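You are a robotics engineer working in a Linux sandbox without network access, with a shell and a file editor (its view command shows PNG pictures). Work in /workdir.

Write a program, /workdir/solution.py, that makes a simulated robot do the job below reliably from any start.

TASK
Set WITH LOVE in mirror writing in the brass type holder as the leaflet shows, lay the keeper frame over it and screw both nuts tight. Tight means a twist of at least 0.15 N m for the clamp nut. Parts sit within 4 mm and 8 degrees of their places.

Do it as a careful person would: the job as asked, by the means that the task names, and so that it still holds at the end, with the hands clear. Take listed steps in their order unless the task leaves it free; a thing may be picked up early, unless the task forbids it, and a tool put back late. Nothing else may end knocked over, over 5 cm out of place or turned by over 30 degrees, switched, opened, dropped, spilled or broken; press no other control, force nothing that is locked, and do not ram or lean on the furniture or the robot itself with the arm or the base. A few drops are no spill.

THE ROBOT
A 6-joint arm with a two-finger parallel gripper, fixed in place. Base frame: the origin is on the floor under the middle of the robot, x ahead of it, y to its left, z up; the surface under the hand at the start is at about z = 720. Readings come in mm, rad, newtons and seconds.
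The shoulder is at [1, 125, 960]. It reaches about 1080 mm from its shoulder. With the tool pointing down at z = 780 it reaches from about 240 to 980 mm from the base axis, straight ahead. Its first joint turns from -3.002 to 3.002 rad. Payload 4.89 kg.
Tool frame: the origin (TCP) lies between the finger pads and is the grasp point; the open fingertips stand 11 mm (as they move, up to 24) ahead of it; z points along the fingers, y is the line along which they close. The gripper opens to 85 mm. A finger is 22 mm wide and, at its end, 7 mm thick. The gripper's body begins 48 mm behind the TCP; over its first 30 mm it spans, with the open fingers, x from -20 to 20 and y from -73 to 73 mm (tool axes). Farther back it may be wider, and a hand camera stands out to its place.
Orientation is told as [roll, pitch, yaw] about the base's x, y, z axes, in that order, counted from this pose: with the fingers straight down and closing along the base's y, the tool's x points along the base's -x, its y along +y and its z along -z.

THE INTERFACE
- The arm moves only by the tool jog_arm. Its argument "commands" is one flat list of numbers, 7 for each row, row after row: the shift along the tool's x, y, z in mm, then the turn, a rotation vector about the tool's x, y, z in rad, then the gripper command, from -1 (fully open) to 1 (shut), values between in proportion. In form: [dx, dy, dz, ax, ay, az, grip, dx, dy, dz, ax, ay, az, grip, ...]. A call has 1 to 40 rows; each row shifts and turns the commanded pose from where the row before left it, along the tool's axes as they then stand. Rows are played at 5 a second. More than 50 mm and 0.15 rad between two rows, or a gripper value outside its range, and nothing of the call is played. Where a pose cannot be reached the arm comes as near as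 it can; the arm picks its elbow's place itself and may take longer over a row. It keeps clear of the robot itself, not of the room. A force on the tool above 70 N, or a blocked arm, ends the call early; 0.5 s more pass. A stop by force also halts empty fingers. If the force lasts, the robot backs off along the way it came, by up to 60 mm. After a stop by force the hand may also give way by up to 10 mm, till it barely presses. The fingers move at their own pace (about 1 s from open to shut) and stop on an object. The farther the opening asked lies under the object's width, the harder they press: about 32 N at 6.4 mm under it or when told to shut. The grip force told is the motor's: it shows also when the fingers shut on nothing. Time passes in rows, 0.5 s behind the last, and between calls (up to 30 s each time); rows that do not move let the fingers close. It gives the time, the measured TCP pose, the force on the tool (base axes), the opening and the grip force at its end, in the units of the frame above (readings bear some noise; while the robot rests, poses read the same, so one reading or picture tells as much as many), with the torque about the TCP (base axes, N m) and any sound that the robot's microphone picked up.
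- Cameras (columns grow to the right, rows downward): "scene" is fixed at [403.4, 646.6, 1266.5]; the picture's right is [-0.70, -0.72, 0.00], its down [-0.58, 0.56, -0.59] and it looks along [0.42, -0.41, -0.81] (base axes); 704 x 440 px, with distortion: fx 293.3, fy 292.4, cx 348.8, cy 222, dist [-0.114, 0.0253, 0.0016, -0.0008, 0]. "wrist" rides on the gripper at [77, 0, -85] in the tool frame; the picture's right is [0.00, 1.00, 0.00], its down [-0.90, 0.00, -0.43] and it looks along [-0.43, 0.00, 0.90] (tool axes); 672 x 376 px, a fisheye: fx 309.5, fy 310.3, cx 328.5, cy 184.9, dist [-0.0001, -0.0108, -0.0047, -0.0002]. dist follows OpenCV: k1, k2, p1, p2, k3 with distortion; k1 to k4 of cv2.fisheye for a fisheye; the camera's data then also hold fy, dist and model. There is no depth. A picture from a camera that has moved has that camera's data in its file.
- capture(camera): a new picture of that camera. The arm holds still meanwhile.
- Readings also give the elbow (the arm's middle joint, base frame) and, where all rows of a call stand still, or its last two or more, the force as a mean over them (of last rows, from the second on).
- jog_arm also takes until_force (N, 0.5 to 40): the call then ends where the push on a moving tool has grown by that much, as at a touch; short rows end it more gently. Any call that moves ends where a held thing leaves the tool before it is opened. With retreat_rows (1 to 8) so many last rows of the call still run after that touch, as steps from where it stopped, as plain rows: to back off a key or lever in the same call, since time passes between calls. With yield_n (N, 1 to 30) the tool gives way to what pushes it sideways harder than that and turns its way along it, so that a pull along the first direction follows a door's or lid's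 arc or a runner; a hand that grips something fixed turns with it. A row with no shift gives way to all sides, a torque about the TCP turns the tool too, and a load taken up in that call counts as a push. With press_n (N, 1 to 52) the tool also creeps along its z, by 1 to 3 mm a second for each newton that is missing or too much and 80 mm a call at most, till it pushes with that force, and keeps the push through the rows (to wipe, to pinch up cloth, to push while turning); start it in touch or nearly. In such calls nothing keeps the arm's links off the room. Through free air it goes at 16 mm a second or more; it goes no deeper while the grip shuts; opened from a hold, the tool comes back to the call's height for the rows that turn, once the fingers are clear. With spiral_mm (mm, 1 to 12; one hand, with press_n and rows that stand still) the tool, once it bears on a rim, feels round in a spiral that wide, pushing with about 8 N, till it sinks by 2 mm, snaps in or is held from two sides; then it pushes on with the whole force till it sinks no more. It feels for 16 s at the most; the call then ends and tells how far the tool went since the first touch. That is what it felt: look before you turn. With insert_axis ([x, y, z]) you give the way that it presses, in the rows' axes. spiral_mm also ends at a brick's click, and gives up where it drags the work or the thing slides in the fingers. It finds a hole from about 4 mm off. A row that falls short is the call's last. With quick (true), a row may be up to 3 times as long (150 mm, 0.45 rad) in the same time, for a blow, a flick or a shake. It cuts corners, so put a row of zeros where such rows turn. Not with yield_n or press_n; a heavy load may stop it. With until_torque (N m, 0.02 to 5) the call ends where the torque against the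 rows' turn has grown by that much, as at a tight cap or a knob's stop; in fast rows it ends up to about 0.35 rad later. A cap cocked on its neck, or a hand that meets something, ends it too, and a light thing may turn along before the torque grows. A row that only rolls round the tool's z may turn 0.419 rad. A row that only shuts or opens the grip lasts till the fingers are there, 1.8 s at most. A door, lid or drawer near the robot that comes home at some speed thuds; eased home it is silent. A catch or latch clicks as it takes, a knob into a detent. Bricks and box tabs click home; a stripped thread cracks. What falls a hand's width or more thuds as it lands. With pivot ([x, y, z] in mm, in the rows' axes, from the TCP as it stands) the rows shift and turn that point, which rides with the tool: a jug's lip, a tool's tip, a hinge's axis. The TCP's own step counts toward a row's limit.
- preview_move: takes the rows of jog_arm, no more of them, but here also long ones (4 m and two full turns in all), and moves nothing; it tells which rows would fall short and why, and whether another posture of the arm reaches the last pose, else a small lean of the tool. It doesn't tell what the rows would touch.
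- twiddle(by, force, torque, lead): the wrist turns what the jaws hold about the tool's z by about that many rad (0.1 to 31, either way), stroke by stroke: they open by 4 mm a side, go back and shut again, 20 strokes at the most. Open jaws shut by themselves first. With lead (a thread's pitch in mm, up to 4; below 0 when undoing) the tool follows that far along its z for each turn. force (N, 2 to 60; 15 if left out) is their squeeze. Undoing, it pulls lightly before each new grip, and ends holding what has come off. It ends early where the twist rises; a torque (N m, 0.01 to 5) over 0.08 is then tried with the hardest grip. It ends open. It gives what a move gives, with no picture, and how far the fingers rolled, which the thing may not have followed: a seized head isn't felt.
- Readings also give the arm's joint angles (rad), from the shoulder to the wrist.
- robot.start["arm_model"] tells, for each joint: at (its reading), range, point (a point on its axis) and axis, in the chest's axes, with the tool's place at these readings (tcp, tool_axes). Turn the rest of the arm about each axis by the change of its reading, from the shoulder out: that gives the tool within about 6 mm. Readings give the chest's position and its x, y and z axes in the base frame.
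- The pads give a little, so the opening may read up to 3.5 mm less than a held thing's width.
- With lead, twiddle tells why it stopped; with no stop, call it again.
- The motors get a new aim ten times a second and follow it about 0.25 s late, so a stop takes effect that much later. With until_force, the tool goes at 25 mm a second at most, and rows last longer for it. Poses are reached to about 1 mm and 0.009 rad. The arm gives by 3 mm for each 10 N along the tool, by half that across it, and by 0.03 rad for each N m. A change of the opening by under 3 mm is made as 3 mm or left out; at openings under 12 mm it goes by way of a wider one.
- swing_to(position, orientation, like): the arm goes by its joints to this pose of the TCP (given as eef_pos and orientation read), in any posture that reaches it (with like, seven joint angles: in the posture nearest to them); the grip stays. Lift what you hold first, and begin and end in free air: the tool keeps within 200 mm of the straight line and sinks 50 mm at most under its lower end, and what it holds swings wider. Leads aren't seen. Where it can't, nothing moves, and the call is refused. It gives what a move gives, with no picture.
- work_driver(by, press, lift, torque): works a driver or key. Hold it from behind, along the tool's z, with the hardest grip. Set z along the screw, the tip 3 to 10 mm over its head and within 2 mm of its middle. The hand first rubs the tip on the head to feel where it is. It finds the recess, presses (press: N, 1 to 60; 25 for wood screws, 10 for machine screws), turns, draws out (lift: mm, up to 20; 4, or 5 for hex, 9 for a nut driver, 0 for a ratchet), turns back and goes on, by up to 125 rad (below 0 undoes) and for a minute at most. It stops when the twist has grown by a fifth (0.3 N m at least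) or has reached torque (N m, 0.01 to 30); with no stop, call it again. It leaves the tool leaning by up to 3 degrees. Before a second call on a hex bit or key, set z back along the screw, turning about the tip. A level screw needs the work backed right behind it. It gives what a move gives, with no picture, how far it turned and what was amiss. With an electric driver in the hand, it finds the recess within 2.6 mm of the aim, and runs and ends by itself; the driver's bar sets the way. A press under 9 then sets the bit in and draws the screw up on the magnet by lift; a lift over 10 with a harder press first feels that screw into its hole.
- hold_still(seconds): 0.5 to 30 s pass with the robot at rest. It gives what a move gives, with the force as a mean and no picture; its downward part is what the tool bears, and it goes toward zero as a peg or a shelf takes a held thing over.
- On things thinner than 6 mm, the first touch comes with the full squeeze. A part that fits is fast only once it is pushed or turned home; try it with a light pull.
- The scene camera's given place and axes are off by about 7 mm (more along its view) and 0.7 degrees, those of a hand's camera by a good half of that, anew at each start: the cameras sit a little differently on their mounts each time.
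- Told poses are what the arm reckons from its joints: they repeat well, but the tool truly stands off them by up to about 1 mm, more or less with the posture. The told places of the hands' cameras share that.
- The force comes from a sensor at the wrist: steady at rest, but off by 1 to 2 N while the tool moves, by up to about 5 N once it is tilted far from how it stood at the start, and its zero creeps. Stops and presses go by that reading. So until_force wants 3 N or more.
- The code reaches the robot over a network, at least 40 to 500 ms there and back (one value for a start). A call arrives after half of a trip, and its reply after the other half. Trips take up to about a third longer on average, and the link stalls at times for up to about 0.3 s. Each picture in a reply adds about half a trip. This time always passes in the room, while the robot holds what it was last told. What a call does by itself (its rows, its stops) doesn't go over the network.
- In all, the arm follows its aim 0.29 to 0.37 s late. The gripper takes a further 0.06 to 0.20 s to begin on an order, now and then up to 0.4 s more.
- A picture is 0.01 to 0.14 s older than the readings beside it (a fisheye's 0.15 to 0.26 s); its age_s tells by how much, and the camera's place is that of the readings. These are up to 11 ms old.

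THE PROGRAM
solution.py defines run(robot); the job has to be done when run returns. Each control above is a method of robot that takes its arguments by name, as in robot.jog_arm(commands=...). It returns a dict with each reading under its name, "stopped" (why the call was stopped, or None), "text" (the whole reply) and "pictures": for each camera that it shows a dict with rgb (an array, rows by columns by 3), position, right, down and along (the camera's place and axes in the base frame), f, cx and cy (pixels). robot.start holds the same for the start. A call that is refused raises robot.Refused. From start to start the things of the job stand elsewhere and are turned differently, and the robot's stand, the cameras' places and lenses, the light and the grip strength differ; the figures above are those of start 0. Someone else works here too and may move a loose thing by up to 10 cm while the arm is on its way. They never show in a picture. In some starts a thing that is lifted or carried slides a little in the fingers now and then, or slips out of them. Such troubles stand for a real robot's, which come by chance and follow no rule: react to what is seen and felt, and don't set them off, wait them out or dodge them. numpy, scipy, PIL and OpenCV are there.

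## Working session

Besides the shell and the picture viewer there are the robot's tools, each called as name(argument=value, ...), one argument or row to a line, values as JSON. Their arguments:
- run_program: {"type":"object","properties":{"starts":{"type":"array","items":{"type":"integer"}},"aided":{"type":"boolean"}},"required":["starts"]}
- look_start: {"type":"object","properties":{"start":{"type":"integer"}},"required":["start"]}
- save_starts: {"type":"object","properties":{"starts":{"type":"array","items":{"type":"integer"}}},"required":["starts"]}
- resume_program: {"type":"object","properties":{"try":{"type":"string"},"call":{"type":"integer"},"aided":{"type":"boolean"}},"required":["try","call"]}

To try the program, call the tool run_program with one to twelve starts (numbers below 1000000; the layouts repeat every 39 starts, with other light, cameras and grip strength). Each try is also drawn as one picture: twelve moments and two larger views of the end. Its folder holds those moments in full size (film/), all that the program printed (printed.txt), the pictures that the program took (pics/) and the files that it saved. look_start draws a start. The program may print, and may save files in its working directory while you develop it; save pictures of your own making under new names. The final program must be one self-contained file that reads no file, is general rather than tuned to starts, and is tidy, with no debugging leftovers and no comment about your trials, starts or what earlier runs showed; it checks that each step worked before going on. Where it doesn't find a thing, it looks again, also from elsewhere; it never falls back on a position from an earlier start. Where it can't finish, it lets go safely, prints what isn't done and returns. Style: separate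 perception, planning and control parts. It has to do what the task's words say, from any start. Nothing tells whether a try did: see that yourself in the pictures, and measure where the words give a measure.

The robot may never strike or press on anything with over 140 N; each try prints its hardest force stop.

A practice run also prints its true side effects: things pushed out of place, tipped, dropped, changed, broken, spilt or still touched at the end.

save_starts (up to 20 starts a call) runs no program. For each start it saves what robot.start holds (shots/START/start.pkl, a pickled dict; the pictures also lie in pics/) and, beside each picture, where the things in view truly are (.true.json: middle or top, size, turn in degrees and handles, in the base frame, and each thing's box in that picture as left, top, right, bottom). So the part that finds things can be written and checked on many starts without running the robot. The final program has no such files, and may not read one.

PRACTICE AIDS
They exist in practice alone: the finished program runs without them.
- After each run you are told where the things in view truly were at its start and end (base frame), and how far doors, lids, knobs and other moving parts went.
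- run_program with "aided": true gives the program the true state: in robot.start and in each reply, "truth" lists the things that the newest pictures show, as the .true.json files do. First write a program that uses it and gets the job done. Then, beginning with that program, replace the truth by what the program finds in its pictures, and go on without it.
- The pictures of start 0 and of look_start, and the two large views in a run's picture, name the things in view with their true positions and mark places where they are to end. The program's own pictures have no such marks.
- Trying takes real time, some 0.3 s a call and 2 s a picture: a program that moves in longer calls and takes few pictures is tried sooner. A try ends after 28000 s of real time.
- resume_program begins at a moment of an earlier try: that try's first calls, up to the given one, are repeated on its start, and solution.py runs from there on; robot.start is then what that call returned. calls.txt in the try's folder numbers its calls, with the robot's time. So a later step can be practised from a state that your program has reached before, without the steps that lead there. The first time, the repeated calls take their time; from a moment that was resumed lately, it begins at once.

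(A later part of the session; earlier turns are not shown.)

```bash
cd /workdir && cat src/c_vision.py src/d_find.py
```

```text
# ======================================================================================
# Perception: pictures and the fitting of shapes to them
# ======================================================================================

def soft_step(value, width):
    return 0.5 + 0.5 * np.tanh(value / width)


def yellowness(rgb):
    return np.log((rgb[..., 1] + 8) / (rgb[..., 2] + 8))


def lightness(rgb):
    return np.log((rgb[..., 0] + rgb[..., 1]) / 2 + 8)


class View:
    """A picture with its camera. The mount is the camera's true pose in the frame of its told pose."""

    def __init__(self, picture, mount=None, opening=None):
        self.lens = {key: value for key, value in picture.items() if key != "rgb"}
        self.rgb = np.asarray(picture["rgb"], np.float32)
        axes = np.column_stack([picture["right"], picture["down"], picture["along"]])
        self.told = make_pose(Rotation.from_matrix(axes).as_matrix(), picture["position"])
        self.tool = self.told @ inverse(CAMERA_ON_TOOL)
        self.fingers = [] if opening is None else [box.placed(self.tool) for box in finger_boxes(opening)]
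        self.remount(np.eye(4) if mount is None else mount)

    def remount(self, mount):
        self.camera = self.told @ mount
        self.eye = self.camera[:3, 3]

    def project(self, points, camera=None):
        local = apply(inverse(self.camera if camera is None else camera), points)
        k = self.lens["dist"]
        if self.lens["model"] == "fisheye":
            radius = np.hypot(local[..., 0], local[..., 1]) + 1e-9
            angle = np.arctan2(radius, local[..., 2])
            flat = local[..., :2] * (angle * np.polyval([*k[3::-1], 1], angle ** 2) / radius)[..., None]
            flat[angle > 1.05] = 9.0
        else:
            flat = local[..., :2] / np.maximum(local[..., 2:], 1e-3)
            flat = flat * np.polyval([k[4], k[1], k[0], 1], np.minimum((flat ** 2).sum(-1), 4))[..., None]
        return flat * [self.lens["f"], self.lens["fy"]] + [self.lens["cx"], self.lens["cy"]]

    def shows(self, points, blockers=(), margin=1.0):
        """Which points are in the picture, and behind neither the fingers nor the blockers."""
        pixels = self.project(points)
        inside = ((pixels > 2) & (pixels < np.array(self.rgb.shape[1::-1]) - 3)).all(-1)
        return inside & in_sight(points, self.eye, [box.grown(margin) for box in self.fingers] + list(blockers))

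    def shows_round(self, point, radius, blockers=()):
        return bool(self.shows(point + radius * np.array([X, -X, Y, -Y, 0 * Z]), blockers).all())

    def slant(self, point):
        return np.arctan2(apart(point, self.eye), self.eye[2] - point[2])

    def colours(self, pixels):
        pixels = np.clip(pixels, -1e4, 1e4).astype(np.float32)
        return cv2.remap(self.rgb, pixels[..., 0], pixels[..., 1], cv2.INTER_LINEAR,
                         borderMode=cv2.BORDER_REPLICATE)

    def onto_level(self, points, height):
        """Where the sight lines through the points meet a level plane."""
        rays = points - self.eye
        return self.eye + rays * ((height - self.eye[2]) / rays[..., 2])[..., None]

    def find_edges(self, points, directions, reach):
        """Seeks a step in colour across each edge point. Returns pixels, normals and strengths."""
        pixels = self.project(points)
        along = unit(self.project(points + 0.2 * directions) - pixels)
        across = along[:, ::-1] * [-1, 1]
        offsets = np.arange(-reach - 2, reach + 2.01, 0.25)
        line = pixels[:, None] + offsets[:, None] * across[:, None]
        rgb = sum(self.colours(line + k * along[:, None]) for k in (-1, 0, 1)) / 3
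        profile = np.dstack([rgb, 110 * yellowness(rgb)])
        slope = 4 * np.linalg.norm(ndimage.gaussian_filter1d(profile, 1.6, axis=1, order=1), axis=2)
        peaks = (slope == ndimage.maximum_filter1d(slope, 3, axis=1)) & (np.abs(offsets) <= reach)
        worth = peaks * np.sqrt(slope) * np.exp(-(offsets / reach) ** 2)
        rows, best = np.arange(len(points)), np.clip(worth.argmax(1), 1, len(offsets) - 2)
        before, top, after = (slope[rows, best + k] for k in (-1, 0, 1))
        fine = np.clip(0.5 * (before - after) / np.minimum(before - 2 * top + after, -1e-6), -1, 1)
        strength = soft_step(top - 6, 3) * (worth.max(1) > 0)
        return pixels + (offsets[best] + 0.25 * fine)[:, None] * across, across, strength


class EdgeMatch:
    """The edges of a shape, each tied to the line in one picture where it was found."""

    def __init__(self, view, shape, pose, reach, blockers=()):
        rows = shape.visible(shape.edges, pose, view.eye)
        rows = rows[view.shows(apply(pose, rows[:, :3]), blockers)]
        self.view, self.points = view, rows[:, :3]
        self.pixels, self.normals, self.strength = np.zeros((0, 2)), np.zeros((0, 2)), np.zeros(0)
        if len(rows):
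            self.pixels, self.normals, self.strength = view.find_edges(
                apply(pose, self.points), rows[:, 3:6] @ pose[:3, :3].T, reach)

    def misses(self, pose, camera=None):
        return ((self.view.project(apply(pose, self.points), camera) - self.pixels) * self.normals).sum(1)


LEVEL = (5, 5, 0.4, 0.004, 0.004, 0.2)       # how far a fit may shift and turn a part that stands level
SLIDING = (5, 5, 5, 0.004, 0.004, 0.004)
LOOSE = (5, 5, 3, 0.15, 0.15, 0.2)


def fit_pose(views, shape, pose, play=LEVEL, reaches=(3, 2, 1.5, 1.2), blockers=(), axes=np.eye(3)):
    """Moves the shape till its edges lie on those of the pictures.

    Returns the pose and the share of the visible edges that were found.
    """
    step, stiffness, support = np.zeros(6), np.diag(1 / np.array(play, float) ** 2), 0.0
    probes = np.diag([0.05] * 3 + [0.001] * 3)
    for reach in reaches:
        matches = [EdgeMatch(view, shape, nudged(pose, step, axes), reach, blockers) for view in views]
        strength = np.concatenate([match.strength for match in matches])
        if len(strength) < 8:
            return pose, 0.0

        def misses(change):
            moved = nudged(pose, change, axes)
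            return np.concatenate([match.misses(moved) for match in matches])

        miss = misses(step)
        slopes = np.column_stack([(misses(step + probe) - miss) / probe.sum() for probe in probes])
        for _ in range(4):
            weight = strength / (1 + (miss / (0.35 * reach)) ** 2)
            change = -np.linalg.solve((slopes.T * weight) @ slopes + stiffness,
                                      slopes.T @ (weight * miss) + stiffness @ step)
            step, miss = step + change, miss + slopes @ change
        support = float(np.mean(strength * (np.abs(miss) < 0.8)))
    return nudged(pose, step, axes), support


class Patch:
    """One picture redrawn on a level plane, as maps of how well each spot suits an edge or a material."""
    BINS = 8
    AREA_WEIGHT = 0.25

    def __init__(self, view, centre, half, holder, blockers=(), step=0.5):
        self.view, self.centre, self.step = view, np.array(centre, float), step
        self.middle = round(half / step)
        axis = np.arange(-self.middle, self.middle + 1) * step
        self.points = self.centre + axis[:, None, None] * X + axis[None, :, None] * Y
        self.rgb = cv2.GaussianBlur(view.colours(view.project(self.points)), (0, 0), 0.7)
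        coarse = view.shows(self.points[::3, ::3], blockers, margin=2.0).astype(np.uint8)
        self.valid = cv2.erode(cv2.resize(coarse, self.rgb.shape[:2]), np.ones((3, 3))) > 0
        self.materials = self._materials(holder)
        edges = self._edges()
        self.sharp = (np.concatenate([edges, self.materials]) * self.valid).astype(np.float32)
        broad = [cv2.GaussianBlur(cv2.dilate(edge, np.ones((3, 3))), (0, 0), 1.0) for edge in edges]
        self.broad = (np.concatenate([broad, self.materials]) * self.valid).astype(np.float32)

    def _ground_tone(self, tones, sample, usual):
        """The slowly changing tone of one kind of ground, with the things on it left out."""
        if sample.sum() * self.step ** 2 < 900:
            return np.broadcast_to(usual, tones.shape)
        tone = np.median(tones[sample], axis=0)
        layers = np.dstack([np.clip(tones - tone, -0.5, 0.5), np.ones_like(sample)]) * sample[..., None]
        small = cv2.resize(layers, None, fx=self.step / 4, fy=self.step / 4, interpolation=cv2.INTER_AREA)
        small = np.where(small[..., 2:] > 0.5, small, cv2.GaussianBlur(small, (0, 0), 4))
        local = cv2.medianBlur((128 + 100 * small / (small[..., 2:] + 1e-4)).astype(np.uint8), 21)
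        return tone + (cv2.resize(local, sample.shape)[..., :2] - 128.0) / 100

    def _materials(self, holder):
        """Judges each spot by how much yellower and lighter it is than the board, label or table."""
        level = self.view.onto_level(self.points, holder[2, 3] + BOARD.high[2])
        on_board, on_label = BOARD.placed(holder).under(level), LABEL.placed(holder).under(level)
        tones = np.dstack([yellowness(self.rgb), lightness(self.rgb)])
        sample = on_board & self.valid
        board = np.median(tones[sample], axis=0) if sample.any() else tones.mean((0, 1))
        excess = np.zeros_like(tones)
        for area, usual in ((on_board & ~on_label, (0, 0)), (on_label, (0.25, 0.7)), (~on_board, (0.3, 0.45))):
            usual = np.minimum(board + usual, lightness(np.full(3, 255.0)))
            excess[area] = (tones - self._ground_tone(tones, area & self.valid, usual))[area]
        yellower, lighter = np.moveaxis(excess, -1, 0)
        gleam = soft_step(lighter - np.where(on_board & ~on_label, 0.33, 0.17), 0.06)
        brass = np.maximum(soft_step(yellower - 0.2, 0.06), 0.75 * gleam)
        black = soft_step(-lighter - 0.45, 0.12) * soft_step(0.2 - yellower, 0.06)
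        steel = soft_step(lighter - 0.2, 0.1) * soft_step(0.2 - yellower, 0.06)
        relief = np.tanh((tones[..., 1] - cv2.GaussianBlur(tones[..., 1], (0, 0), 3 / self.step)) / 0.15)
        return np.array([2 * brass - 1, 2 * relief, -1.5 * relief, 2 * black - 1, 2 * steel - 1])

    def _edges(self):
        channels = np.dstack([lightness(self.rgb), 1.5 * yellowness(self.rgb)])
        gx, gy = (cv2.Sobel(channels, -1, *order) / 8 for order in ((0, 1), (1, 0)))
        angles = np.arange(self.BINS) * np.pi / self.BINS
        along = np.array([np.linalg.norm(gx * np.cos(a) + gy * np.sin(a), axis=-1) for a in angles])
        maps = []
        for across, lengthwise in zip(np.roll(along, self.BINS // 2, axis=0), along):
            rise = np.maximum(across - 0.7 * lengthwise - 0.5 * cv2.GaussianBlur(across, (0, 0), 2.5), 0)
            maps.append(1.3 * rise / (rise + 0.03) - 0.3)
        return np.array(maps, np.float32)

    def _template(self, shape, pose):
        """The map, row, column and weight for each visible edge point and spot of the shape."""
        view, axes, height = self.view, pose[:3, :3].T, self.centre[2]
        edges, skin = (shape.visible(rows, pose, view.eye) for rows in (shape.edges, shape.skin))
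        points = apply(pose, edges[:, :3])
        spots = view.onto_level(points, height)
        run = (view.onto_level(points + 0.1 * edges[:, 3:6] @ axes, height) - spots) / 0.1
        bins = np.round(np.arctan2(run[:, 1], run[:, 0]) * self.BINS / np.pi) % self.BINS
        points = apply(pose, skin[:, :3])
        sight = view.eye - points
        facing = np.maximum((skin[:, 3:6] @ axes * sight).sum(1) / sight[:, 2], 0)
        spots = np.vstack([spots, view.onto_level(points, height)])
        cells = np.round((spots - self.centre)[:, :2] / self.step).astype(int) + self.middle
        weights = np.concatenate([edges[:, 6] * np.linalg.norm(run, axis=1),
                                  self.AREA_WEIGHT * skin[:, 6] * facing])
        return np.concatenate([bins, self.BINS + skin[:, 7]]).astype(int), cells, weights.astype(np.float32)

    def votes(self, shape, pose, reach, stride):
        """The shape's score for every level shift of up to reach cells, in steps of stride."""
        maps, cells, weights = self._template(shape, pose)
        keep = (np.abs(cells - self.middle) <= self.middle - reach).all(1)
        windows = sliding_window_view(self.broad, (2 * reach + 1,) * 2, axis=(1, 2))[..., ::stride, ::stride]
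        rows, columns = (cells[keep] - reach).T
        return np.tensordot(weights[keep], windows[maps[keep], rows, columns], 1)

    def score(self, shape, pose):
        """The shape's score at exactly this pose, and the score that a perfect picture would give."""
        maps, cells, weights = self._template(shape, pose)
        keep = (np.abs(cells - self.middle) <= self.middle).all(1)
        rows, columns = cells[keep].T
        return np.array([weights[keep] @ self.sharp[maps[keep], rows, columns],
                         weights[keep] @ self.valid[rows, columns]])


def best_shift(patches, shape, pose, reach, stride=3):
    """Slides the shape over the patches by up to reach mm. Returns the best score and its pose."""
    step = patches[0].step
    cells = stride * round(reach / step / stride)
    votes = sum(patch.votes(shape, pose, cells, stride) for patch in patches)
    best = np.unravel_index(votes.argmax(), votes.shape)
    return float(votes.max()), shift(*(np.array(best) * stride - cells) * step) @ pose



# ======================================================================================
# Perception: finding the holder and the loose parts
# ======================================================================================

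def level_grid(frame, half, step):
    """Points on a frame's x-y plane, as rows along x and columns along y."""
    xs, ys = (np.arange(-size, size + step / 2, step) for size in half)
    return apply(frame, xs[:, None, None] * X + ys[None, :, None] * Y)


def sight_holder(view, centre, half, step):
    """Seeks a yellow bar of the holder's size on a duller ground. Returns its contrast and pose."""
    best = (0.0, None)
    length, width = HOLDER_HALF
    for yaw in np.arange(-90, 90, 1.5 * step) * DEG:
        points = level_grid(level_pose(centre, yaw), (half, half), step)
        yellow = np.where(view.shows(points), yellowness(view.colours(view.project(points))), np.nan)
        bar = cv2.blur(np.nan_to_num(yellow, nan=-0.5), (round(1.7 * width / step), round(0.45 * length / step)))
        strip = cv2.blur(np.nan_to_num(yellow, nan=0.3), (round(14 / step), round(0.45 * length / step)))

        def beside(image, x, y):
            return np.roll(image, (round(x / step), round(y / step)), (0, 1))

        stations = np.linspace(-0.75, 0.75, 4) * length
        inside = np.array([beside(bar, x, 0) for x in stations])
        around = np.array([beside(strip, x, s * (width + 12)) for x in stations for s in (-1, 1)])
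        contrast = (inside.min(0) + inside.mean(0)) / 2 - around.mean(0) - around.std(0)
        if contrast.max() > best[0]:
            spot = points[np.unravel_index(contrast.argmax(), contrast.shape)]
            away = spot @ turn(Z, yaw)[:3, 1] > 0
            best = (float(contrast.max()), level_pose(spot, yaw if away else yaw + np.pi))
    return best


def fit_holder(view, guess):
    """The holder's pose as this one picture shows it, and the share of its edges that were found."""
    patch = Patch(view, guess[:3, 3], 160, guess, step=1.0)
    tries = [best_shift([patch], holder_shape(), shift(z=z) @ guess @ turn(Z, yaw * DEG), 44, 2)
             for z in (-12, -8, -4, 0, 4, 8, 12) for yaw in (-4, -2, 0, 2, 4)]
    fits = [fit_pose([view], holder_shape(), start, (5, 5, 5, 0.01, 0.01, 0.1), (4, 3, 2, 1.5, 1.2))
            for _, start in sorted(tries, key=lambda found: -found[0])[:6]]
    return max(fits, key=lambda fit: fit[1])


def calibrate(views, poses, height=None):
    """Finds the camera's mount and the holder's pose that explain several pictures together.

    The poses are the holder's as each picture shows it. A height that was felt pins the holder's z.
    """
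    guess = level_pose(np.mean([pose[:3, 3] for pose in poses], axis=0), heading(poses[0][:3, 0]))
    guess[2, 3] = guess[2, 3] if height is None else height
    play = np.array([5, 5, 6, 0.01, 0.01, 0.01, 50, 50, 20 if height is None else 0.01, 0.002, 0.002, 0.5])

    def unpack(values):
        return nudged(np.eye(4), values[:6], np.eye(3)), nudged(guess, values[6:], np.eye(3))

    values = np.zeros(12)
    for _ in range(3):
        matches = [EdgeMatch(view, holder_shape(), pose, 1.5) for view, pose in zip(views, poses)]

        def misses(trial):
            mount, holder = unpack(trial)
            return np.concatenate([match.strength * match.misses(holder, match.view.told @ mount)
                                   for match in matches] + [trial / play])

        values = least_squares(misses, values, loss="soft_l1", f_scale=0.4, x_scale=play).x
        mount, holder = unpack(values)
        for view in views:
            view.remount(mount)
        poses = [holder] * len(views)
    return mount, level_pose(holder[:3, 3], heading(holder[:3, 0])), float(np.median(np.abs(misses(values))))


def small_things(view, holder, blockers, reach=230):
    """The middles of the blobs of a slug's or nut's size that one picture shows round its own middle."""
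    centre = view.onto_level(view.eye + view.camera[:3, 2], holder[2, 3] - 6)
    patch = Patch(view, centre, reach, holder, blockers, step=1.5)
    marked = ((np.maximum(patch.materials[BRASS], patch.materials[BLACK]) > 0.2) & patch.valid).astype(np.uint8)
    marked = cv2.morphologyEx(cv2.morphologyEx(marked, cv2.MORPH_CLOSE, np.ones((3, 3))), cv2.MORPH_OPEN, np.ones((4, 4)))
    count, labels = cv2.connectedComponents(marked)
    spots = []
    for index in range(1, count):
        points = patch.points[labels == index]
        if 70 < len(points) * patch.step ** 2 and np.ptp(points, axis=0).max() < 58:
            spots.append(points.mean(0))
    return [spot for spot in spots if view.shows_round(spot, 20)]



def lying_postures(kind):
    """How a slug can lie on a level ground: on either side, on its front or back, or on its face."""
    flank = np.pi / 2 + np.arctan2(FOOT_HALF - BODY_HALF, body_height(kind) - CHAMFER - FOOT_HEIGHT)
    return [turn(Y, np.pi / 2), turn(Y, -np.pi / 2), turn(X, flank), turn(X, -flank), turn(X, np.pi)]


def yaws(count):
    return [turn(Z, 2 * np.pi * i / count) for i in range(count)]


def grounds_near(spot, holder):
    """The heights of the board or the table, or of both near the board's edge."""
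    board, top = BOARD.placed(holder), holder[2, 3] - HOLDER_HEIGHT
    return [top] * bool(board.grown(12).under(spot)) + [top - BOARD_THICKNESS] * (not board.grown(-12).under(spot))


def leans_near(spot, holder):
    """The turns of a slug whose sole rests half on the board's edge and half on the table."""
    local = apply(inverse(holder), spot)
    edges = [(BOARD.low, 0, -1), (BOARD.high, 0, 1), (BOARD.low, 1, -1), (BOARD.high, 1, 1)]
    return [turn(np.cross(Z, side * holder[:3, axis]), angle * DEG) for corner, axis, side in edges
            if abs(local[axis] - corner[axis] - 8 * side) < 16 for angle in (23, 31)]


@dataclass
class Reading:
    """What some pictures say that a thing is, and how it lies."""
    kind: str
    pose: np.ndarray
    score: float
    quality: float      # the score as a share of what a perfect picture would give
    support: float      # the share of the edges that were found
    lead: float = 1.0   # by what share the score beats that of any other letter or posture

    @property
    def middle(self):
        return shape_of(self.kind).middle(self.pose)

    @property
    def face_up(self):
        return tilt_of(self.pose) < 50 * DEG

    @property
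    def sure(self):
        return self.face_up and self.quality > 0.42 and self.lead > 0.1

    def differs_from(self, other):
        along, upward = (self.pose[:3, axis] @ other.pose[:3, axis] for axis in (0, 2))
        along = 1 if self.kind == NUT else abs(along) if self.kind in SYMMETRIC else along
        return self.kind != other.kind or min(along, upward) < 0.8


def best_reading(readings):
    best = max(readings, key=lambda reading: reading.score)
    rival = max([reading.score for reading in readings if reading.differs_from(best)], default=0.0)
    best.lead = 1 - rival / max(best.score, 1.0)
    return best


class Examiner:
    """Tests guesses about the thing at one spot against the pictures that show it."""

    def __init__(self, views, spot, holder, blockers):
        self.views, self.spot, self.holder, self.blockers = views, spot, holder, blockers
        self.patches = [Patch(view, spot, 50, holder, blockers) for view in views]
        self.grounds = grounds_near(spot, holder)

    def judge(self, kind, pose, play):
        pose, support = fit_pose(self.views, shape_of(kind), pose, play, blockers=self.blockers)
        score, full = sum(patch.score(shape_of(kind), pose) for patch in self.patches)
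        return Reading(kind, pose, score, score / max(full, 1.0), support)

    def sift(self, guesses, play, keep):
        """Each guess is a kind, a turn and the height that it rests on. Returns the better ones, fitted."""
        tries = []
        for kind, axes, ground in guesses:
            shape = shape_of(kind)
            start = shape.resting(shift(*self.spot - shape.middle(axes)) @ axes, ground)
            tries.append((*best_shift(self.patches, shape, start, 10), kind))
        tries.sort(key=lambda found: -found[0])
        return [self.judge(kind, pose, play) for _, pose, kind in tries[:keep]]

    def upright(self, letters):
        slugs = [(kind, yaw, ground) for kind in letters for yaw in yaws(36) for ground in self.grounds]
        nuts = [(NUT, np.eye(4), ground + rise) for ground in self.grounds for rise in (0, 6, 12)]
        return self.sift(slugs, LEVEL, 12) + self.sift(nuts, SLIDING, 3)

    def tipped(self, letters):
        lying = [(kind, yaw @ posture, ground) for kind in letters for posture in lying_postures(kind)
                 for yaw in yaws(30) for ground in self.grounds]
        leaning = [(kind, lean @ yaw, self.holder[2, 3] + TABLE.high[2]) for kind in letters
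                   for yaw in yaws(30) for lean in leans_near(self.spot, self.holder)]
        return self.sift(lying, LEVEL, 24) + self.sift(leaning, LOOSE, 12)


def fit_held(view, kind, expected):
    """How a part sits between the pads, as its pose in the tool's frame, and the share of its edges found.

    One picture cannot tell which way a small part slid, so it is taken to have slid along the fingers.
    """
    play = (3, 0.3, 3, 0.004, 0.05, 0.004) if kind == KEEPER else (0.1, 0.3, 3, 0.004, 0.004, 0.004)
    fits = []
    for z in np.arange(-6, 12, 1.5):
        pose, support = fit_pose([view], shape_of(kind), view.tool @ shift(z=z) @ expected, play,
                                 axes=view.tool[:3, :3])
        pose = inverse(view.tool) @ pose
        fits.append((support - 0.008 * np.linalg.norm(pose[:3, 3] - expected[:3, 3]), pose, support))
    return max(fits, key=lambda fit: fit[0])[1:]


def fit_seated(view, kind, expected, blockers):
    """Reads a letter near its place in the holder. One that stands too high shows as shifted sideways."""
    shape = slug_shape(kind)
    patch = Patch(view, apply(expected, TYPE_HEIGHT * Z), 40, expected @ shift(z=POCKET_DEPTH), blockers)
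    start = best_shift([patch], shape, expected, 7, 1)[1]
    pose, support = fit_pose([view], shape, start, (1.5, 1.5, 0.01, 0.004, 0.004, 0.05), (1.5, 1.2), blockers)
    score, full = patch.score(shape, pose)
    return Reading(kind, pose, score, score / max(full, 1.0), support)


def sight_keeper(view, centre, holder, blockers):
    """The best place for the keeper within a hand's length of a spot."""
    patch = Patch(view, centre, 250, holder, blockers, step=1.5)
    starts = [level_pose(centre, heading(holder[:3, 0]) + yaw * DEG) for yaw in range(-88, 90, 4)]
    return max((best_shift([patch], keeper_shape(), start, 130, 2) for start in starts), key=lambda fit: fit[0])[1]


def fit_keeper(views, guess, holder, blockers):
    """The keeper's pose from pictures taken from two sides, and the share of its edges that were found."""
    patches = [Patch(view, guess[:3, 3], 130, holder, blockers, step=0.75) for view in views]
    tries = [best_shift(patches, keeper_shape(), shift(z=z) @ guess @ turn(Z, yaw * DEG), 12, 2)
             for z in (-20, -15, -10, -5, 0, 5) for yaw in (-3, -1.5, 0, 1.5, 3)]
    fits = [fit_pose(views, keeper_shape(), start, (5, 5, 5, 0.01, 0.01, 0.1), (4, 3, 2, 1.5, 1.2), blockers)
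            for _, start in sorted(tries, key=lambda found: -found[0])[:4]]
    return max(fits, key=lambda fit: fit[1])
```

```bash
cd /workdir && cat src/dz_bench.py src/e_plan.py
```

```text
# ======================================================================================
# Perception: looking round the bench and keeping track of what is on it
# ======================================================================================

@dataclass(eq=False)
class Thing:
    """Something small on the bench. One that was examined and has no reading was a false alarm."""
    spot: np.ndarray
    reading: Reading = None
    examined: bool = False

    @property
    def sure(self):
        return self.reading is not None and self.reading.sure


class Bench:
    """Takes the hand's camera where it is needed, and knows what it showed."""
    CLOSE, WIDE, HIGH = 165.0, 250.0, 420.0

    def __init__(self, arm):
        self.arm, self.mount = arm, np.eye(4)
        self.holder = self.keeper = None
        self.things, self.last_seen = [], {}
        self.line = []          # the slugs that are set, as kind and pose in the holder's frame

    def picture(self):
        return View(self.arm.picture(), self.mount, self.arm.opening)

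    def viewpoint(self, target, yaw, distance):
        """The upright tool's pose for a look at a target, drawn in toward the robot if need be."""
        tool = level_pose(target, yaw) @ FINGERS_DOWN
        tool = tool @ shift(*-distance * CAMERA_ON_TOOL[:3, 2] - CAMERA_ON_TOOL[:3, 3])
        for inward in (0, 30, 60, 100, 150):
            pose = shift(*-inward * unit(tool[:3, 3] * (X + Y))) @ tool
            if self.arm.kinematics.reaches(pose) and (self.holder is None or least_gap(
                    [box.placed(pose) for box in hand_boxes(FULL_OPENING)], [LEAFLET.placed(self.holder)]) > 15):
                return pose
        return None

    def look(self, target, bearing, distance):
        """A picture of a target. At a bearing of 0 degrees the camera faces the leaflet."""
        for aside in (0, 20, -20, 45, -45):
            pose = self.viewpoint(target, heading(self.holder[:3, 1]) + (bearing + aside) * DEG, distance)
            if pose is not None:
                self.arm.travel(pose)
                return self.picture()
        raise Trouble("the camera cannot be brought there")

    def point(self, x, y, z=-6.0):
        return apply(self.holder, [x, y, z])

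    # ---- the holder

    def find_holder(self, start):
        """Finds the holder roughly: where the first pictures suggest it, or else by sweeping the table."""
        level = TABLE_HEIGHT + BOARD_THICKNESS + HOLDER_HEIGHT
        views = [View(picture, opening=FULL_OPENING if name == "wrist" else None)
                 for name, picture in start["pictures"].items()]
        sightings = sorted((sight_holder(view, (400, 300, level), 700, 6) for view in views), key=lambda s: -s[0])
        sweep = [apply(turn(Z, angle * DEG), (reach, 0, level)) for reach in (720, 480) for angle in (30, 65, 0, -35, -70)]
        self.arm.clear_height = level + 300
        for spot in [pose[:3, 3] for _, pose in sightings if pose is not None] + sweep:
            pose = self.viewpoint(spot, heading(spot), self.HIGH)
            if pose is None:
                continue
            self.arm.travel(pose)
            view = self.picture()
            contrast, guess = sight_holder(view, spot, 330, 3)
            if contrast > 0.05:
                holder, support = fit_holder(view, guess)
                if support > 0.5:
                    self.holder = level_pose([*view.onto_level(holder[:3, 3], level)[:2], level], heading(holder[:3, 0]))
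                    return
        raise Trouble("the type holder is not to be seen")

    def gauge_holder(self):
        """Measures the holder, and with it the camera's mount. Returns the pictures that were used."""
        views = [self.look(self.point(x, 0, 0), bearing, 190)
                 for x, bearing in ((0, 0), (55, -90), (-55, -90), (55, 90), (-55, 90), (60, 0), (-60, 0))]
        fits = [(view, *fit_holder(view, self.holder)) for view in views]
        fits = [fit for fit in fits if fit[2] > 0.5]
        if len(fits) < 4:
            raise Trouble("the type holder cannot be measured")
        views = [fit[0] for fit in fits]
        self.mount, self.holder, _ = calibrate(views, [fit[1] for fit in fits])
        return views

    def pin_height(self, views, height):
        self.mount, self.holder, _ = calibrate(views, [self.holder] * len(views), height)

    def line_boxes(self, leave_out=None):
        return [box for kind, pose in self.line if kind != leave_out
                for box in slug_shape(kind).boxes(self.holder @ pose)]

    def refit_holder(self, view):
        pose, support = fit_pose([view], holder_shape(), self.holder, (2, 2, 0.01, 0.001, 0.001, 0.02),
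                                 blockers=[box.grown(1) for box in self.line_boxes()])
        if support > 0.5:
            self.holder = level_pose(pose[:3, 3], heading(pose[:3, 0]))

    def last_is_seated(self):
        """Looks at the line's end. The plain spacer does not show against the holder; the next letter proves it."""
        kind, place = self.line[-1]
        view = self.look(self.point(place[0, 3], 0, 5), 0, self.CLOSE)
        self.refit_holder(view)
        if kind == SPACER:
            return True
        blockers = holder_shape().boxes(self.holder) + [box.grown(-0.2) for box in self.line_boxes(kind)]
        reading = fit_seated(view, kind, self.holder @ place, blockers)
        x, y, _ = (inverse(self.holder @ place) @ reading.pose)[:3, 3]
        return reading.quality > 0.25 and abs(x) < 2.5 and abs(y) < 1.7

    # ---- the keeper

    def find_keeper(self):
        """Finds the keeper where it was last seen, or else anywhere on and round the board."""
        blockers = holder_shape().boxes(self.holder) + self.line_boxes()
        guess = self.holder @ KEEPER_REST if self.keeper is None else self.keeper
        for x, y in ((0, 110), (110, 90), (-110, 90), (0, -80), (200, -60), (-200, -60), (0, 110)):
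            views = [self.look(guess[:3, 3], bearing, 200) for bearing in (-35, 35)]
            pose, support = fit_keeper(views, guess, self.holder, blockers)
            if support > 0.55:
                self.keeper = pose if pose[:3, 0] @ self.holder[:3, 0] > 0 else pose @ turn(Z, np.pi)
                return self.keeper
            centre = self.point(x, y, 0)
            guess = sight_keeper(self.look(centre, 0, 320), centre, self.holder, blockers)
        raise Trouble("the keeper frame is not to be seen")

    # ---- slugs and nuts

    def blockers(self):
        keeper = [] if self.keeper is None else [keeper_shape().bounds(self.keeper)]
        return [holder_shape().solids[i].placed(self.holder) for i in range(4)] + self.line_boxes() + keeper

    def obstacles(self, leave_out=None):
        boxes = [HOLDER_SEAT.placed(self.holder)] + holder_shape().boxes(self.holder)[4:] + self.line_boxes()
        if self.keeper is not None and leave_out != KEEPER:
            boxes.append(centred_box(*KEEPER_HALF, -20, KEEPER_THICKNESS).placed(self.keeper))
        for thing in self.things:
            if thing is not leave_out and thing.reading:
                boxes.append(shape_of(thing.reading.kind).bounds(thing.reading.pose))
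            elif thing is not leave_out and not thing.examined:
                boxes.append(centred_box(15, 15, -17, 14).placed(shift(*thing.spot)))
        return boxes

    def blobs(self, view):
        hidden = [HOLDER_SEAT.placed(self.holder).grown(2)] + [box.grown(4) for box in self.blockers()[4:]]
        return [spot for spot in small_things(view, self.holder, hidden)
                if WORK_AREA.placed(self.holder).under(spot) and view.slant(spot) < 46 * DEG]

    def notice(self, views):
        """Takes note of the blobs in some pictures that belong to nothing known."""
        sightings = [(view.slant(spot), spot) for view in views for spot in self.blobs(view)]
        for _, spot in sorted(sightings, key=lambda sighting: sighting[0]):
            if all(apart(spot, thing.spot) > (25 if thing.reading else 17) for thing in self.things):
                self.things.append(Thing(spot))

    def loose_letters(self):
        return [kind for kind in WIDTH if kind not in dict(self.line)]

    def record(self, thing, reading):
        """Gives a thing its reading, and forgets what that shows to be doubles or outdated."""
        thing.reading = reading if reading.quality > 0.17 and reading.support > 0.33 else None
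        if thing.reading:
            thing.spot = np.append(reading.middle[:2], thing.spot[2])
        if thing.sure or thing.reading and thing.examined:
            self.things = [other for other in self.things if other is thing or apart(other.spot, thing.spot) > 18]
            self.last_seen[reading.kind] = thing.spot

    def survey(self, targets, bearing=0):
        """Looks over part of the bench afresh and reads what it can of the things there."""
        views = [self.look(target, bearing, self.WIDE) for target in targets]
        self.things = [thing for thing in self.things if thing.reading or not thing.examined]
        self.notice(views)
        for thing in list(self.things):
            showing = sorted((view for view in views if view.shows_round(thing.spot, 18)),
                             key=lambda view: np.linalg.norm(view.eye - thing.spot))[:2]
            if showing and thing in self.things and not thing.reading:
                examiner = Examiner(showing, thing.spot, self.holder, self.blockers())
                self.record(thing, best_reading(examiner.upright(self.loose_letters())))

    def examine(self, thing):
        """Takes a close look at a thing, and if it is no plain upright part, a second from all round."""
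        letters = self.loose_letters()
        views = [self.look(thing.spot, bearing, self.CLOSE) for bearing in (-45, 45)]
        reading = best_reading(Examiner(views, thing.spot, self.holder, self.blockers()).upright(letters))
        if not reading.sure:
            views += [self.look(thing.spot, bearing, self.CLOSE) for bearing in (130, -130)]
            near = [spot for view in views for spot in self.blobs(view) if apart(spot, thing.spot) < 20]
            thing.spot = np.median(near, axis=0) if near else thing.spot
            elsewhere = [other.reading.kind for other in self.things if other.sure and other is not thing]
            examiner = Examiner(views, thing.spot, self.holder, self.blockers())
            reading = best_reading(examiner.upright(letters)
                                   + examiner.tipped([kind for kind in letters if kind not in elsewhere]))
        thing.examined = True
        self.record(thing, reading)
        self.notice(views[:2])

    def clear_up_doubts(self):
        for _ in range(24):
            doubtful = [thing for thing in self.things if not thing.examined and not thing.sure]
            if doubtful:
                self.examine(min(doubtful, key=lambda thing: apart(thing.spot, self.arm.pose[:3, 3])))

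    def may_be(self, thing, kind):
        """Of a slug that lies, the letter is hidden and only the width tells what it may be."""
        reading = thing.reading
        return reading is not None and (reading.kind == kind or NUT not in (kind, reading.kind)
                                        and not reading.face_up and abs(WIDTH[reading.kind] - WIDTH[kind]) <= 2)

    def find(self, kind, near):
        """Finds a loose part and measures it afresh. The search widens till it is found."""
        last = self.last_seen.get(kind, self.point(0, -60))
        round_last = [last + offset for offset in 70 * np.array([self.holder[:3, 0], -self.holder[:3, 0]])]
        searches = [([], 0), (round_last, 0), (self.row(-90), 0), (self.row(-210) + self.row(50), 0),
                    (self.row(-150) + self.row(20), 60), (self.row(-150) + self.row(20), -60)]
        for targets, bearing in searches:
            if targets:
                self.survey(targets, bearing)
            self.clear_up_doubts()
            candidates = [thing for thing in self.things if self.may_be(thing, kind)]
            for thing in sorted(candidates, key=lambda t: (t.reading.kind != kind, apart(t.spot, near))):
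                self.examine(thing)
                if self.may_be(thing, kind):
                    return thing
        raise Trouble(f"the {name_of(kind)} is not to be seen")

    def row(self, y):
        return [self.point(x, y) for x in (-280, -140, 0, 140, 280)]


# ======================================================================================
# Planning: what the arm reaches, and how parts are taken and turned
# ======================================================================================

class Kinematics:
    """The arm's own model of its joints."""

    def __init__(self, start):
        model = start["arm_model"]
        self.home, self.limits = np.array(model["at"]), np.array(model["range"])
        self.points, self.axes = np.array(model["point"]), np.array(model["axis"])
        self.chest = make_pose(np.transpose(start["chest axes"]), start["chest position"])
        self.tool = make_pose(np.transpose(model["tool_axes"]), model["tcp"])

    def forward(self, joints):
        """The tool's pose, its shift and turn for a turn of each joint, and the joints' places."""
        link, points, axes = self.chest, [], []
        for point, axis, angle in zip(self.points, self.axes, joints - self.home):
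            points.append(apply(link, point))
            axes.append(link[:3, :3] @ axis)
            link = link @ shift(*point) @ turn(axis, angle) @ shift(*-point)
        tool = link @ self.tool
        return tool, np.hstack([np.cross(axes, tool[:3, 3] - points), axes]).T, points

    def solve(self, pose, margin=0.06):
        """The joint angles for a pose in the arm's usual posture, or None if it is out of reach."""
        joints, scale = self.home.copy(), np.array([1, 1, 1, 300, 300, 300.0])
        for _ in range(40):
            roll = (inverse(self.forward(joints)[0]) @ pose)[:2, :2]
            joints[-1] = wrap(joints[-1] + np.arctan2(roll[1, 0] - roll[0, 1], roll[0, 0] + roll[1, 1]))
            tool, slopes, _ = self.forward(joints)
            miss = scale * np.concatenate([pose[:3, 3] - tool[:3, 3],
                                           tool[:3, :3] @ rotation_between(tool, pose)])
            if np.linalg.norm(miss) < 1.0:
                movable = self.limits[:, 1] > self.limits[:, 0]
                room = np.minimum(joints - self.limits[:, 0], self.limits[:, 1] - joints)
                return joints if room[movable].min() > margin and room[3] > 3 * margin else None
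            step = np.linalg.lstsq(scale[:, None] * slopes, miss, rcond=1e-4)[0]
            joints = joints + step * min(1.0, 0.4 / np.abs(step).max())
        return None

    def reaches(self, *poses):
        return all(self.solve(pose) is not None for pose in poses)

    def wrist_boxes(self, joints):
        return [centred_box(55, 55, -62, 62).placed(shift(*point)) for point in self.forward(joints)[2][4:6]]

    def route(self, start, goal):
        """Poses on a straight line that turn the tool the way round that the wrist allows."""
        first, last = self.solve(start, margin=-0.1), self.solve(goal, margin=0.0)
        if first is None or last is None or abs(last[-1] - first[-1]) < 2.0:
            return [goal]
        return [make_pose(self.forward(first + part * (last - first))[0][:3, :3],
                          start[:3, 3] + part * (goal[:3, 3] - start[:3, 3]))
                for part in (0.25, 0.5, 0.75)] + [goal]


@dataclass
class Grasp:
    tool: np.ndarray    # the tool's pose in the part's frame
    span: float         # the part's width between the pads
    opening: float      # how far the fingers open to come and go
    worth: float = 0.0


def make_grasp(tip, span, opening, across=Y, angle=0.0, flip=0.0):
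    """The fingers close along a part's x or y axis, and lean from its z axis by an angle about that."""
    square = turn(Z, heading(across) + np.pi / 2) @ FINGERS_DOWN
    return Grasp(shift(*tip) @ turn(across, angle) @ square @ turn(Z, flip) @ shift(z=-tip_ahead(span)),
                 span, opening)


def way_out(tool):
    """The steepest way up that leaves a part between the open pads untouched."""
    return unit(Z - tool[:3, 1] * tool[2, 1])


def setting_grasps(kind):
    """Grasps that let a slug down beside the one before it: the pads end short of that side."""
    offset = WIDTH[kind] / 2 - PAD_HALF_WIDTH - 0.5
    return [make_grasp((offset, 0, height), 2 * BODY_HALF, opening, flip=flip)
            for height in (7.5, 10.5) for flip in (0, np.pi) for opening in (32, 26)]


def nut_grasps():
    return [make_grasp((0, 0, HUB_HEIGHT + 1.5), 2 * NUT_RADIUS, opening, flip=flip * DEG)
            for opening in (34, 28) for flip in (0, 180, 45, -45, 135, -135, 90, -90)]


def keeper_grasps():
    return [make_grasp((x, 0, -0.5), 2 * KEEPER_HALF[1], opening, flip=flip)
            for x in (0, 20, -20, 40, -40) for opening in (58, 52) for flip in (0, np.pi)]


def lean_cost(tool, up):
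    """How near a grasp comes to the most that the hand may lean; the camera's side allows less."""
    lean = np.arccos(np.clip(-tool[:3, 2] @ up, -1, 1))
    return lean / ((58 if tool[:3, 0] @ up > 0 else 38) * DEG)


def turning_grasps(kind, before, after):
    """Grasps, best first, that keep the pads off the ground in one posture of a slug and in another."""
    hull, ups, grasps = slug_shape(kind).hull, (before[2, :3], after[2, :3]), []
    half, top = WIDTH[kind] / 2, body_height(kind) - CHAMFER

    def sheet(side, reach, low, high, step):
        return np.array([a * side + z * Z for a in np.linspace(-reach, reach, round(2 * reach / step) + 1)
                         for z in np.linspace(low, high, round((high - low) / step) + 1)])

    for across, side, span, face, foot in (
            (Y, X, 2 * BODY_HALF, sheet(X, half, FOOT_HEIGHT, top, 1.5), sheet(X, half, 0, FOOT_HEIGHT, 2.5)),
            (X, Y, 2 * half, sheet(Y, BODY_HALF, 0, top, 1.5), np.zeros((0, 3)))):
        if abs(across @ ups[0]) > 0.6 or abs(across @ ups[1]) > 0.1:
            continue
        tips = sheet(side, 14, 0, 24, 0.7)
        for angle in np.arange(-180, 180, 6) * DEG:
            back = turn(across, angle)[:3, 2]
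            wide = np.cross(across, back)
            if min(back @ up for up in ups) < np.cos(60 * DEG):
                continue

            def covered(points, margin):
                offsets = points - tips[:, None]
                return ((offsets @ back > -margin) & (np.abs(offsets @ wide) < PAD_HALF_WIDTH + margin)).sum(1)

            first, second = (tips @ up - PAD_HALF_WIDTH * abs(wide @ up) - (span / 2 + 12) * abs(across @ up)
                             - (hull @ up).min() for up in ups)
            area = 2.0 * covered(face, 0) * (covered(foot, 1.5) == 0)
            worth = (np.sqrt(np.minimum(area, 170)) - 0.4 * np.maximum(1.2 - second, 0)
                     - 0.05 * np.linalg.norm(tips - face.mean(0), axis=1))
            for clearance in (1.2, 5, 11.5):
                allowed = (first > clearance) & (second > -2.5) & (area > 24)
                best = np.where(allowed, worth, -np.inf).argmax()
                for flip, gap in np.ndindex(2, 2) if allowed.any() else ():
                    grasp = make_grasp(tips[best], span, span + (12, 7)[gap], across, angle, flip * np.pi)
                    cost = max(lean_cost(grasp.tool, up) for up in ups)
                    grasp.worth = worth[best] - 2 * cost - gap
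                    grasps += [grasp] * bool(cost <= 1)
    return sorted(grasps, key=lambda grasp: -grasp.worth)


def standing_postures(pose):
    """Upright, or for a slug on its front or back so nearly that it rocks onto its sole when let go."""
    return [turn(X, np.sign(pose[2, 1]) * 14 * DEG) if abs(pose[2, 1]) > 0.8 else np.eye(4)]


def search_pattern(step, rings):
    """Level offsets to try one after another, the nearest first."""
    offsets = [(step * (i - rings), step * (j - rings)) for i, j in np.ndindex(2 * rings + 1, 2 * rings + 1)]
    return sorted((offset for offset in offsets if np.hypot(*offset) < step * (rings + 0.3)), key=np.linalg.norm)


class Planner:
    """Chooses grasps and places that the arm reaches and that keep the hand off everything else."""

    def __init__(self, kinematics, holder, obstacles):
        self.kinematics, self.holder, self.obstacles = kinematics, holder, obstacles
        self.grounds = [TABLE.placed(holder), BOARD.widened(1.5).placed(holder), LEAFLET.placed(holder)]

    def fits(self, tool, opening, room):
        """Whether the open hand can come to this pose with that much room beside the things around."""
        above = shift(*20 * way_out(tool)) @ tool
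        hand = [box.placed(pose) for box in hand_boxes(opening) for pose in (tool, above)]
        if least_gap(hand, self.grounds) < 0.3 or least_gap(hand, self.obstacles) < room:
            return False
        joints = self.kinematics.solve(tool)
        return (joints is not None and self.kinematics.reaches(shift(z=75) @ tool, shift(z=75) @ plumbed(tool))
                and least_gap(self.kinematics.wrist_boxes(joints), self.grounds + self.obstacles) > 0)

    def choose(self, poses, grasps, rooms=(4, 2, 0.3)):
        """The first grasp that fits one of a part's poses, with as much room as can be had."""
        for room in rooms:
            for grasp in grasps:
                for pose in poses:
                    if self.fits(pose @ grasp.tool, grasp.opening, room):
                        return pose, grasp
        return None

    def for_setting(self, kind, pose):
        poses = [pose, pose @ turn(Z, np.pi)] if kind in SYMMETRIC else [pose]
        return self.choose(poses, setting_grasps(kind))

    def free_place(self, kind, posture, grasp, near, next_grasps=()):
        """A pose on the board, close to a point, where a part can be put down and then taken again."""
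        shape, top = shape_of(kind), self.holder[2, 3] - HOLDER_HEIGHT
        spots = level_grid(self.holder @ shift(0, -20), (260, 100), 20).reshape(-1, 3)
        for room in (12, 4):
            for spot in sorted(spots, key=lambda point: apart(point, near)):
                if least_gap([centred_box(14, 14, -HOLDER_HEIGHT, 10).placed(shift(*spot))], self.obstacles) < room + 6:
                    continue
                for yaw in yaws(12):
                    place = shape.resting(shift(*spot - shape.middle(yaw @ posture)) @ yaw @ posture, top)
                    if self.fits(shift(z=4) @ place @ grasp.tool, grasp.opening, room) and (
                            not next_grasps or self.choose([place], next_grasps, (room,))):
                        return place
        return None

    def for_turning(self, kind, pose):
        """A grasp and a place that stand a slug up, or else lay it where it can be stood up next."""
        lying = sorted(lying_postures(kind)[:4], key=lambda posture: -posture[2, :3] @ pose[2, :3])
        for posture in standing_postures(pose) + lying:
            chosen = self.choose([pose], turning_grasps(kind, pose, posture))
            if chosen:
                standing = tilt_of(posture) < 45 * DEG
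                following = [] if standing else turning_grasps(kind, posture, standing_postures(posture)[0])[:2]
                place = self.free_place(kind, posture, chosen[1], pose[:3, 3], following)
                if place is not None:
                    return chosen[1], place
        return None
```

```bash
cd /workdir; cat dev/t_log.py; cat build.py; cat dev/common.py; ls runs runs/019_start0
```

```text
# ---- dev logging
import time as _time, pickle as _pickle, traceback as _tb
np.set_printoptions(precision=1,suppress=True,linewidth=200)
_S={'n':0,'t':0,'truth':{},'log':[]}
def _loc(p):
    h=_S['job'].bench.holder
    return apply(inverse(h),p) if h is not None else p
def _wrap(cls,name,after=None,before=None):
    f=getattr(cls,name)
    def g(self,*a,**k):
        if before: before(self,*a,**k)
        r=f(self,*a,**k)
        if after: after(self,r,*a,**k)
        return r
    setattr(cls,name,g)
def _rd(r):
    return 'none' if r is None else '%r at %s yaw %.0f T%.0f q%.2f s%.2f l%.2f'%(r.kind,_loc(r.middle),heading((inverse(_S['job'].bench.holder)@r.pose)[:3,0])/DEG,tilt_of(r.pose)/DEG,r.quality,r.support,r.lead)
_S['lines']=[]
def _p(*a): _S['lines'].append(' '.join(map(str,('[%d %.0fs]'%(_S['n'],_S['t']),*a))))
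_print=print
def print(*a): _p('>>>',*a); _print(*a)
_wrap(Bench,'examine',lambda s,r,t:_p('  examine',_loc(t.spot)[:2],_rd(t.reading)))
_wrap(Bench,'survey',lambda s,r,*a,**k:_p('  survey',' | '.join('%s(%.0f,%.0f)%s'%(t.reading.kind if t.reading else '?',*_loc(t.spot)[:2],'' if not t.reading else '%.2f'%t.reading.quality) for t in s.things)))
_wrap(Bench,'find_holder',lambda s,r,*a:_p('holder rough',s.holder[:3,3],'%.1f'%(heading(s.holder[:3,0])/DEG)))
_wrap(Bench,'pin_height',lambda s,r,*a:_p('holder',s.holder[:3,3],'%.2f'%(heading(s.holder[:3,0])/DEG),'mount',s.mount[:3,3],1000*rotation_between(np.eye(4),s.mount)),lambda s,v,h:_p('seen z %.1f felt %.1f'%(s.holder[2,3],h)))
_wrap(Bench,'find_keeper',lambda s,r:_p('keeper',_loc(r[:3,3]),'%.1f'%(heading((inverse(s.holder)@r)[:3,0])/DEG)))
_wrap(Arm,'feel',lambda s,r,g,*a,**k:_p('    feel',r,_loc(s.pose[:3,3]),'left %.1f'%np.linalg.norm(s.pose[:3,3]-g[:3,3]),'w %.1f'%s.opening))
_wrap(Job,'take',lambda s,r,*a:_p('  took w %.1f F %.0f'%(s.arm.opening,s.arm.squeeze)),lambda s,k,p,g:_p('  take',repr(k),'lean %.0f'%(180-tilt_of(p@g.tool)/DEG),'open',g.opening,'span',g.span))
_wrap(Job,'put_down',None,lambda s,p:_p('  put',_loc(p[:3,3]),'T%.0f'%(tilt_of(p)/DEG)))
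def _tr(view,kind,exp):
    c=shape_of(kind).middle(view.tool@exp)
    T=[t for t in _S.get('all',[]) if np.linalg.norm(np.array(t['centre'])-c)<16 and 'holder' not in t['name']]
    return ['TRUE',(np.array(T[0]['centre'])-c)@view.tool[:3,:3],T[0]['tilt']] if T else ''
_fh=fit_held
def fit_held(view,shape,exp):
    r=_fh(view,shape,exp); _p('    held d',r[0][:3,3]-exp[:3,3],'rot',rotation_between(exp,r[0])/DEG,'sup %.2f'%r[1],_tr(view,shape,exp)); _note('held',view,exp=exp,fit=r[0],kind=_S['job'].load.kind); return r
def _note(tag,view,**k):
    b=_S['job'].bench
    _S['log'].append(dict(tag=tag,n=_S['n'],pic=dict(view.lens,rgb=view.rgb.astype(np.uint8)),mount=b.mount,holder=b.holder,opening=_S['job'].arm.opening,line=list(b.line),truth=dict(_S['truth']),**k))
_fs=fit_seated
def fit_seated(view,kind,exp,bl):
    r=_fs(view,kind,exp,bl); _p('    seated',repr(kind),(inverse(exp)@r.pose)[:2,3],'q%.2f s%.2f'%(r.quality,r.support)); _note('line',view); return r
_fk=fit_keeper
def fit_keeper(*a):
    r=_fk(*a); _p('    keeperfit',_loc(r[0][:3,3]),'T%.1f sup %.2f'%(tilt_of(r[0])/DEG,r[1])); return r
_wrap(Job,'final_twist',lambda s,r,side:_p('  twist %.3f after %.2f turns, F %.0f'%(r,s.started[side]/6.283,s.arm.squeeze)))
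class _R:
    def __init__(s,r): s.r=r; s.start=r.start; s.Refused=r.Refused
    def __getattr__(s,n):
        f=getattr(s.r,n)
        def g(**k):
            o=f(**k); _S['n']+=1; _S['t']=o.get('t',_S['t'])
            if 'short' in o['text'] or 'near as' in o['text']: _p('TEXT',o['text'][:600].replace('\n',' | '))
            _S['text']=o['text']
            if o.get('stopped') and 'until_force' not in k and 'until_torque' not in k: _p('STOP',o['stopped'])
            for line in o['text'].splitlines():
                if 'sound' in line.lower(): _p('SOUND',line)
            t=o.get('truth')
            if t:
                _S['all']=(t['things'] if isinstance(t,dict) else t)
                for x in (t['things'] if isinstance(t,dict) else t): _S['truth'][x['name']]=x
            return o
        return g
def run(robot):
    t0=_time.process_time()
    _S['job']=job=Job(_R(robot))
    try: job.run()
    except Exception: print(_tb.format_exc())
    _p('cpu %.0f'%(_time.process_time()-t0))
    open('full.txt','w').write('\n'.join(_S['lines']))
    _pickle.dump(_S['log'],open('log.pkl','wb'))
import glob,sys
parts=sorted(glob.glob('/workdir/src/*.py'))
src=''.join(open(p).read() for p in parts).rstrip()+'\n'
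open('/workdir/lib.py','w').write(src)
if len(sys.argv)>1:
    extra='' if sys.argv[1]=='-' else '\n\n'+open(sys.argv[1]).read()
    open('/workdir/solution.py','w').write(src+extra)
import sys,pickle,time,glob,json
sys.path.insert(0,'/workdir')
from lib import *
np.set_printoptions(precision=2,suppress=True,linewidth=200)
STARTS=[5,6,12,13,18,19,21,23,32,33,34,35]
def load(s): return pickle.load(open(f'/workdir/runs/006_start{s}/data.pkl','rb'))
def kind_of(name):
    return ' ' if name=='spacer slug' else name.split()[1].upper() if 'slug' in name else None
def draw(view,items,centre=None,half=60,scale=4):
    """items: (shape,pose,colour)"""
    im=np.clip(view.rgb[...,::-1],0,255).astype(np.uint8)
    o=np.zeros(2)
    if centre is not None:
        c=np.round(view.project(np.array([centre],float))[0]).astype(int)
        im=cv2.getRectSubPix(im,(2*half+1,2*half+1),(float(np.clip(c[0],-999,999)),float(np.clip(c[1],-999,999)))); o=c-half
    im=cv2.resize(im,None,fx=scale,fy=scale,interpolation=cv2.INTER_CUBIC)
    for shape,pose,col in items:
        rows=shape.visible(shape.edges,pose,view.eye)
        P=apply(pose,rows[:,:3]); P=P[view.shows(P)]
        for p in (view.project(P)-o+.5)*scale-.5:
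            cv2.circle(im,(int(p[0]*4),int(p[1]*4)),4,col,-1,cv2.LINE_AA,2)
    return im
def montage(ims,cols,out='/workdir/v.png'):
    H=max(i.shape[0] for i in ims);W=max(i.shape[1] for i in ims)
    M=np.zeros(((len(ims)+cols-1)//cols*H,cols*W,3),np.uint8)
    for k,i in enumerate(ims): M[k//cols*H:k//cols*H+i.shape[0],k%cols*W:k%cols*W+i.shape[1]]=i
    cv2.imwrite(out,M)
def label(im,text):
    cv2.putText(im,text,(3,14),0,0.45,(0,0,0),3); cv2.putText(im,text,(3,14),0,0.45,(255,255,255),1); return im
def pic(run,n):
    f=glob.glob(f'/workdir/runs/{run}/pics/{n:03d}_wrist.png')[0]
    j=json.load(open(f[:-3]+'json')); j={k:(np.array(v) if isinstance(v,list) else v) for k,v in j.items()}
    j['rgb']=cv2.imread(f)[...,::-1]; return j
def pics(run): return sorted(int(f.split('/')[-1].split('_')[0]) for f in glob.glob(f'/workdir/runs/{run}/pics/*_wrist.png'))
def mount_of(t,r): return make_pose(turn(np.array(r)/1000)[:3,:3],t)
runs:
002_start1
004_start0
005_start0
006_start12
006_start13
006_start18
006_start19
006_start21
006_start23
006_start32
006_start33
006_start34
006_start35
006_start5
006_start6
009_start0
010_start0
011_start0
012_start0
013_start1
014_start22
015_start22
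016_start22
017_start1
018_start1
019_start0
019_start1

runs/019_start0:
calls.txt
film
film.png
full.txt
log.pkl
pics
printed.txt
solution.py
```

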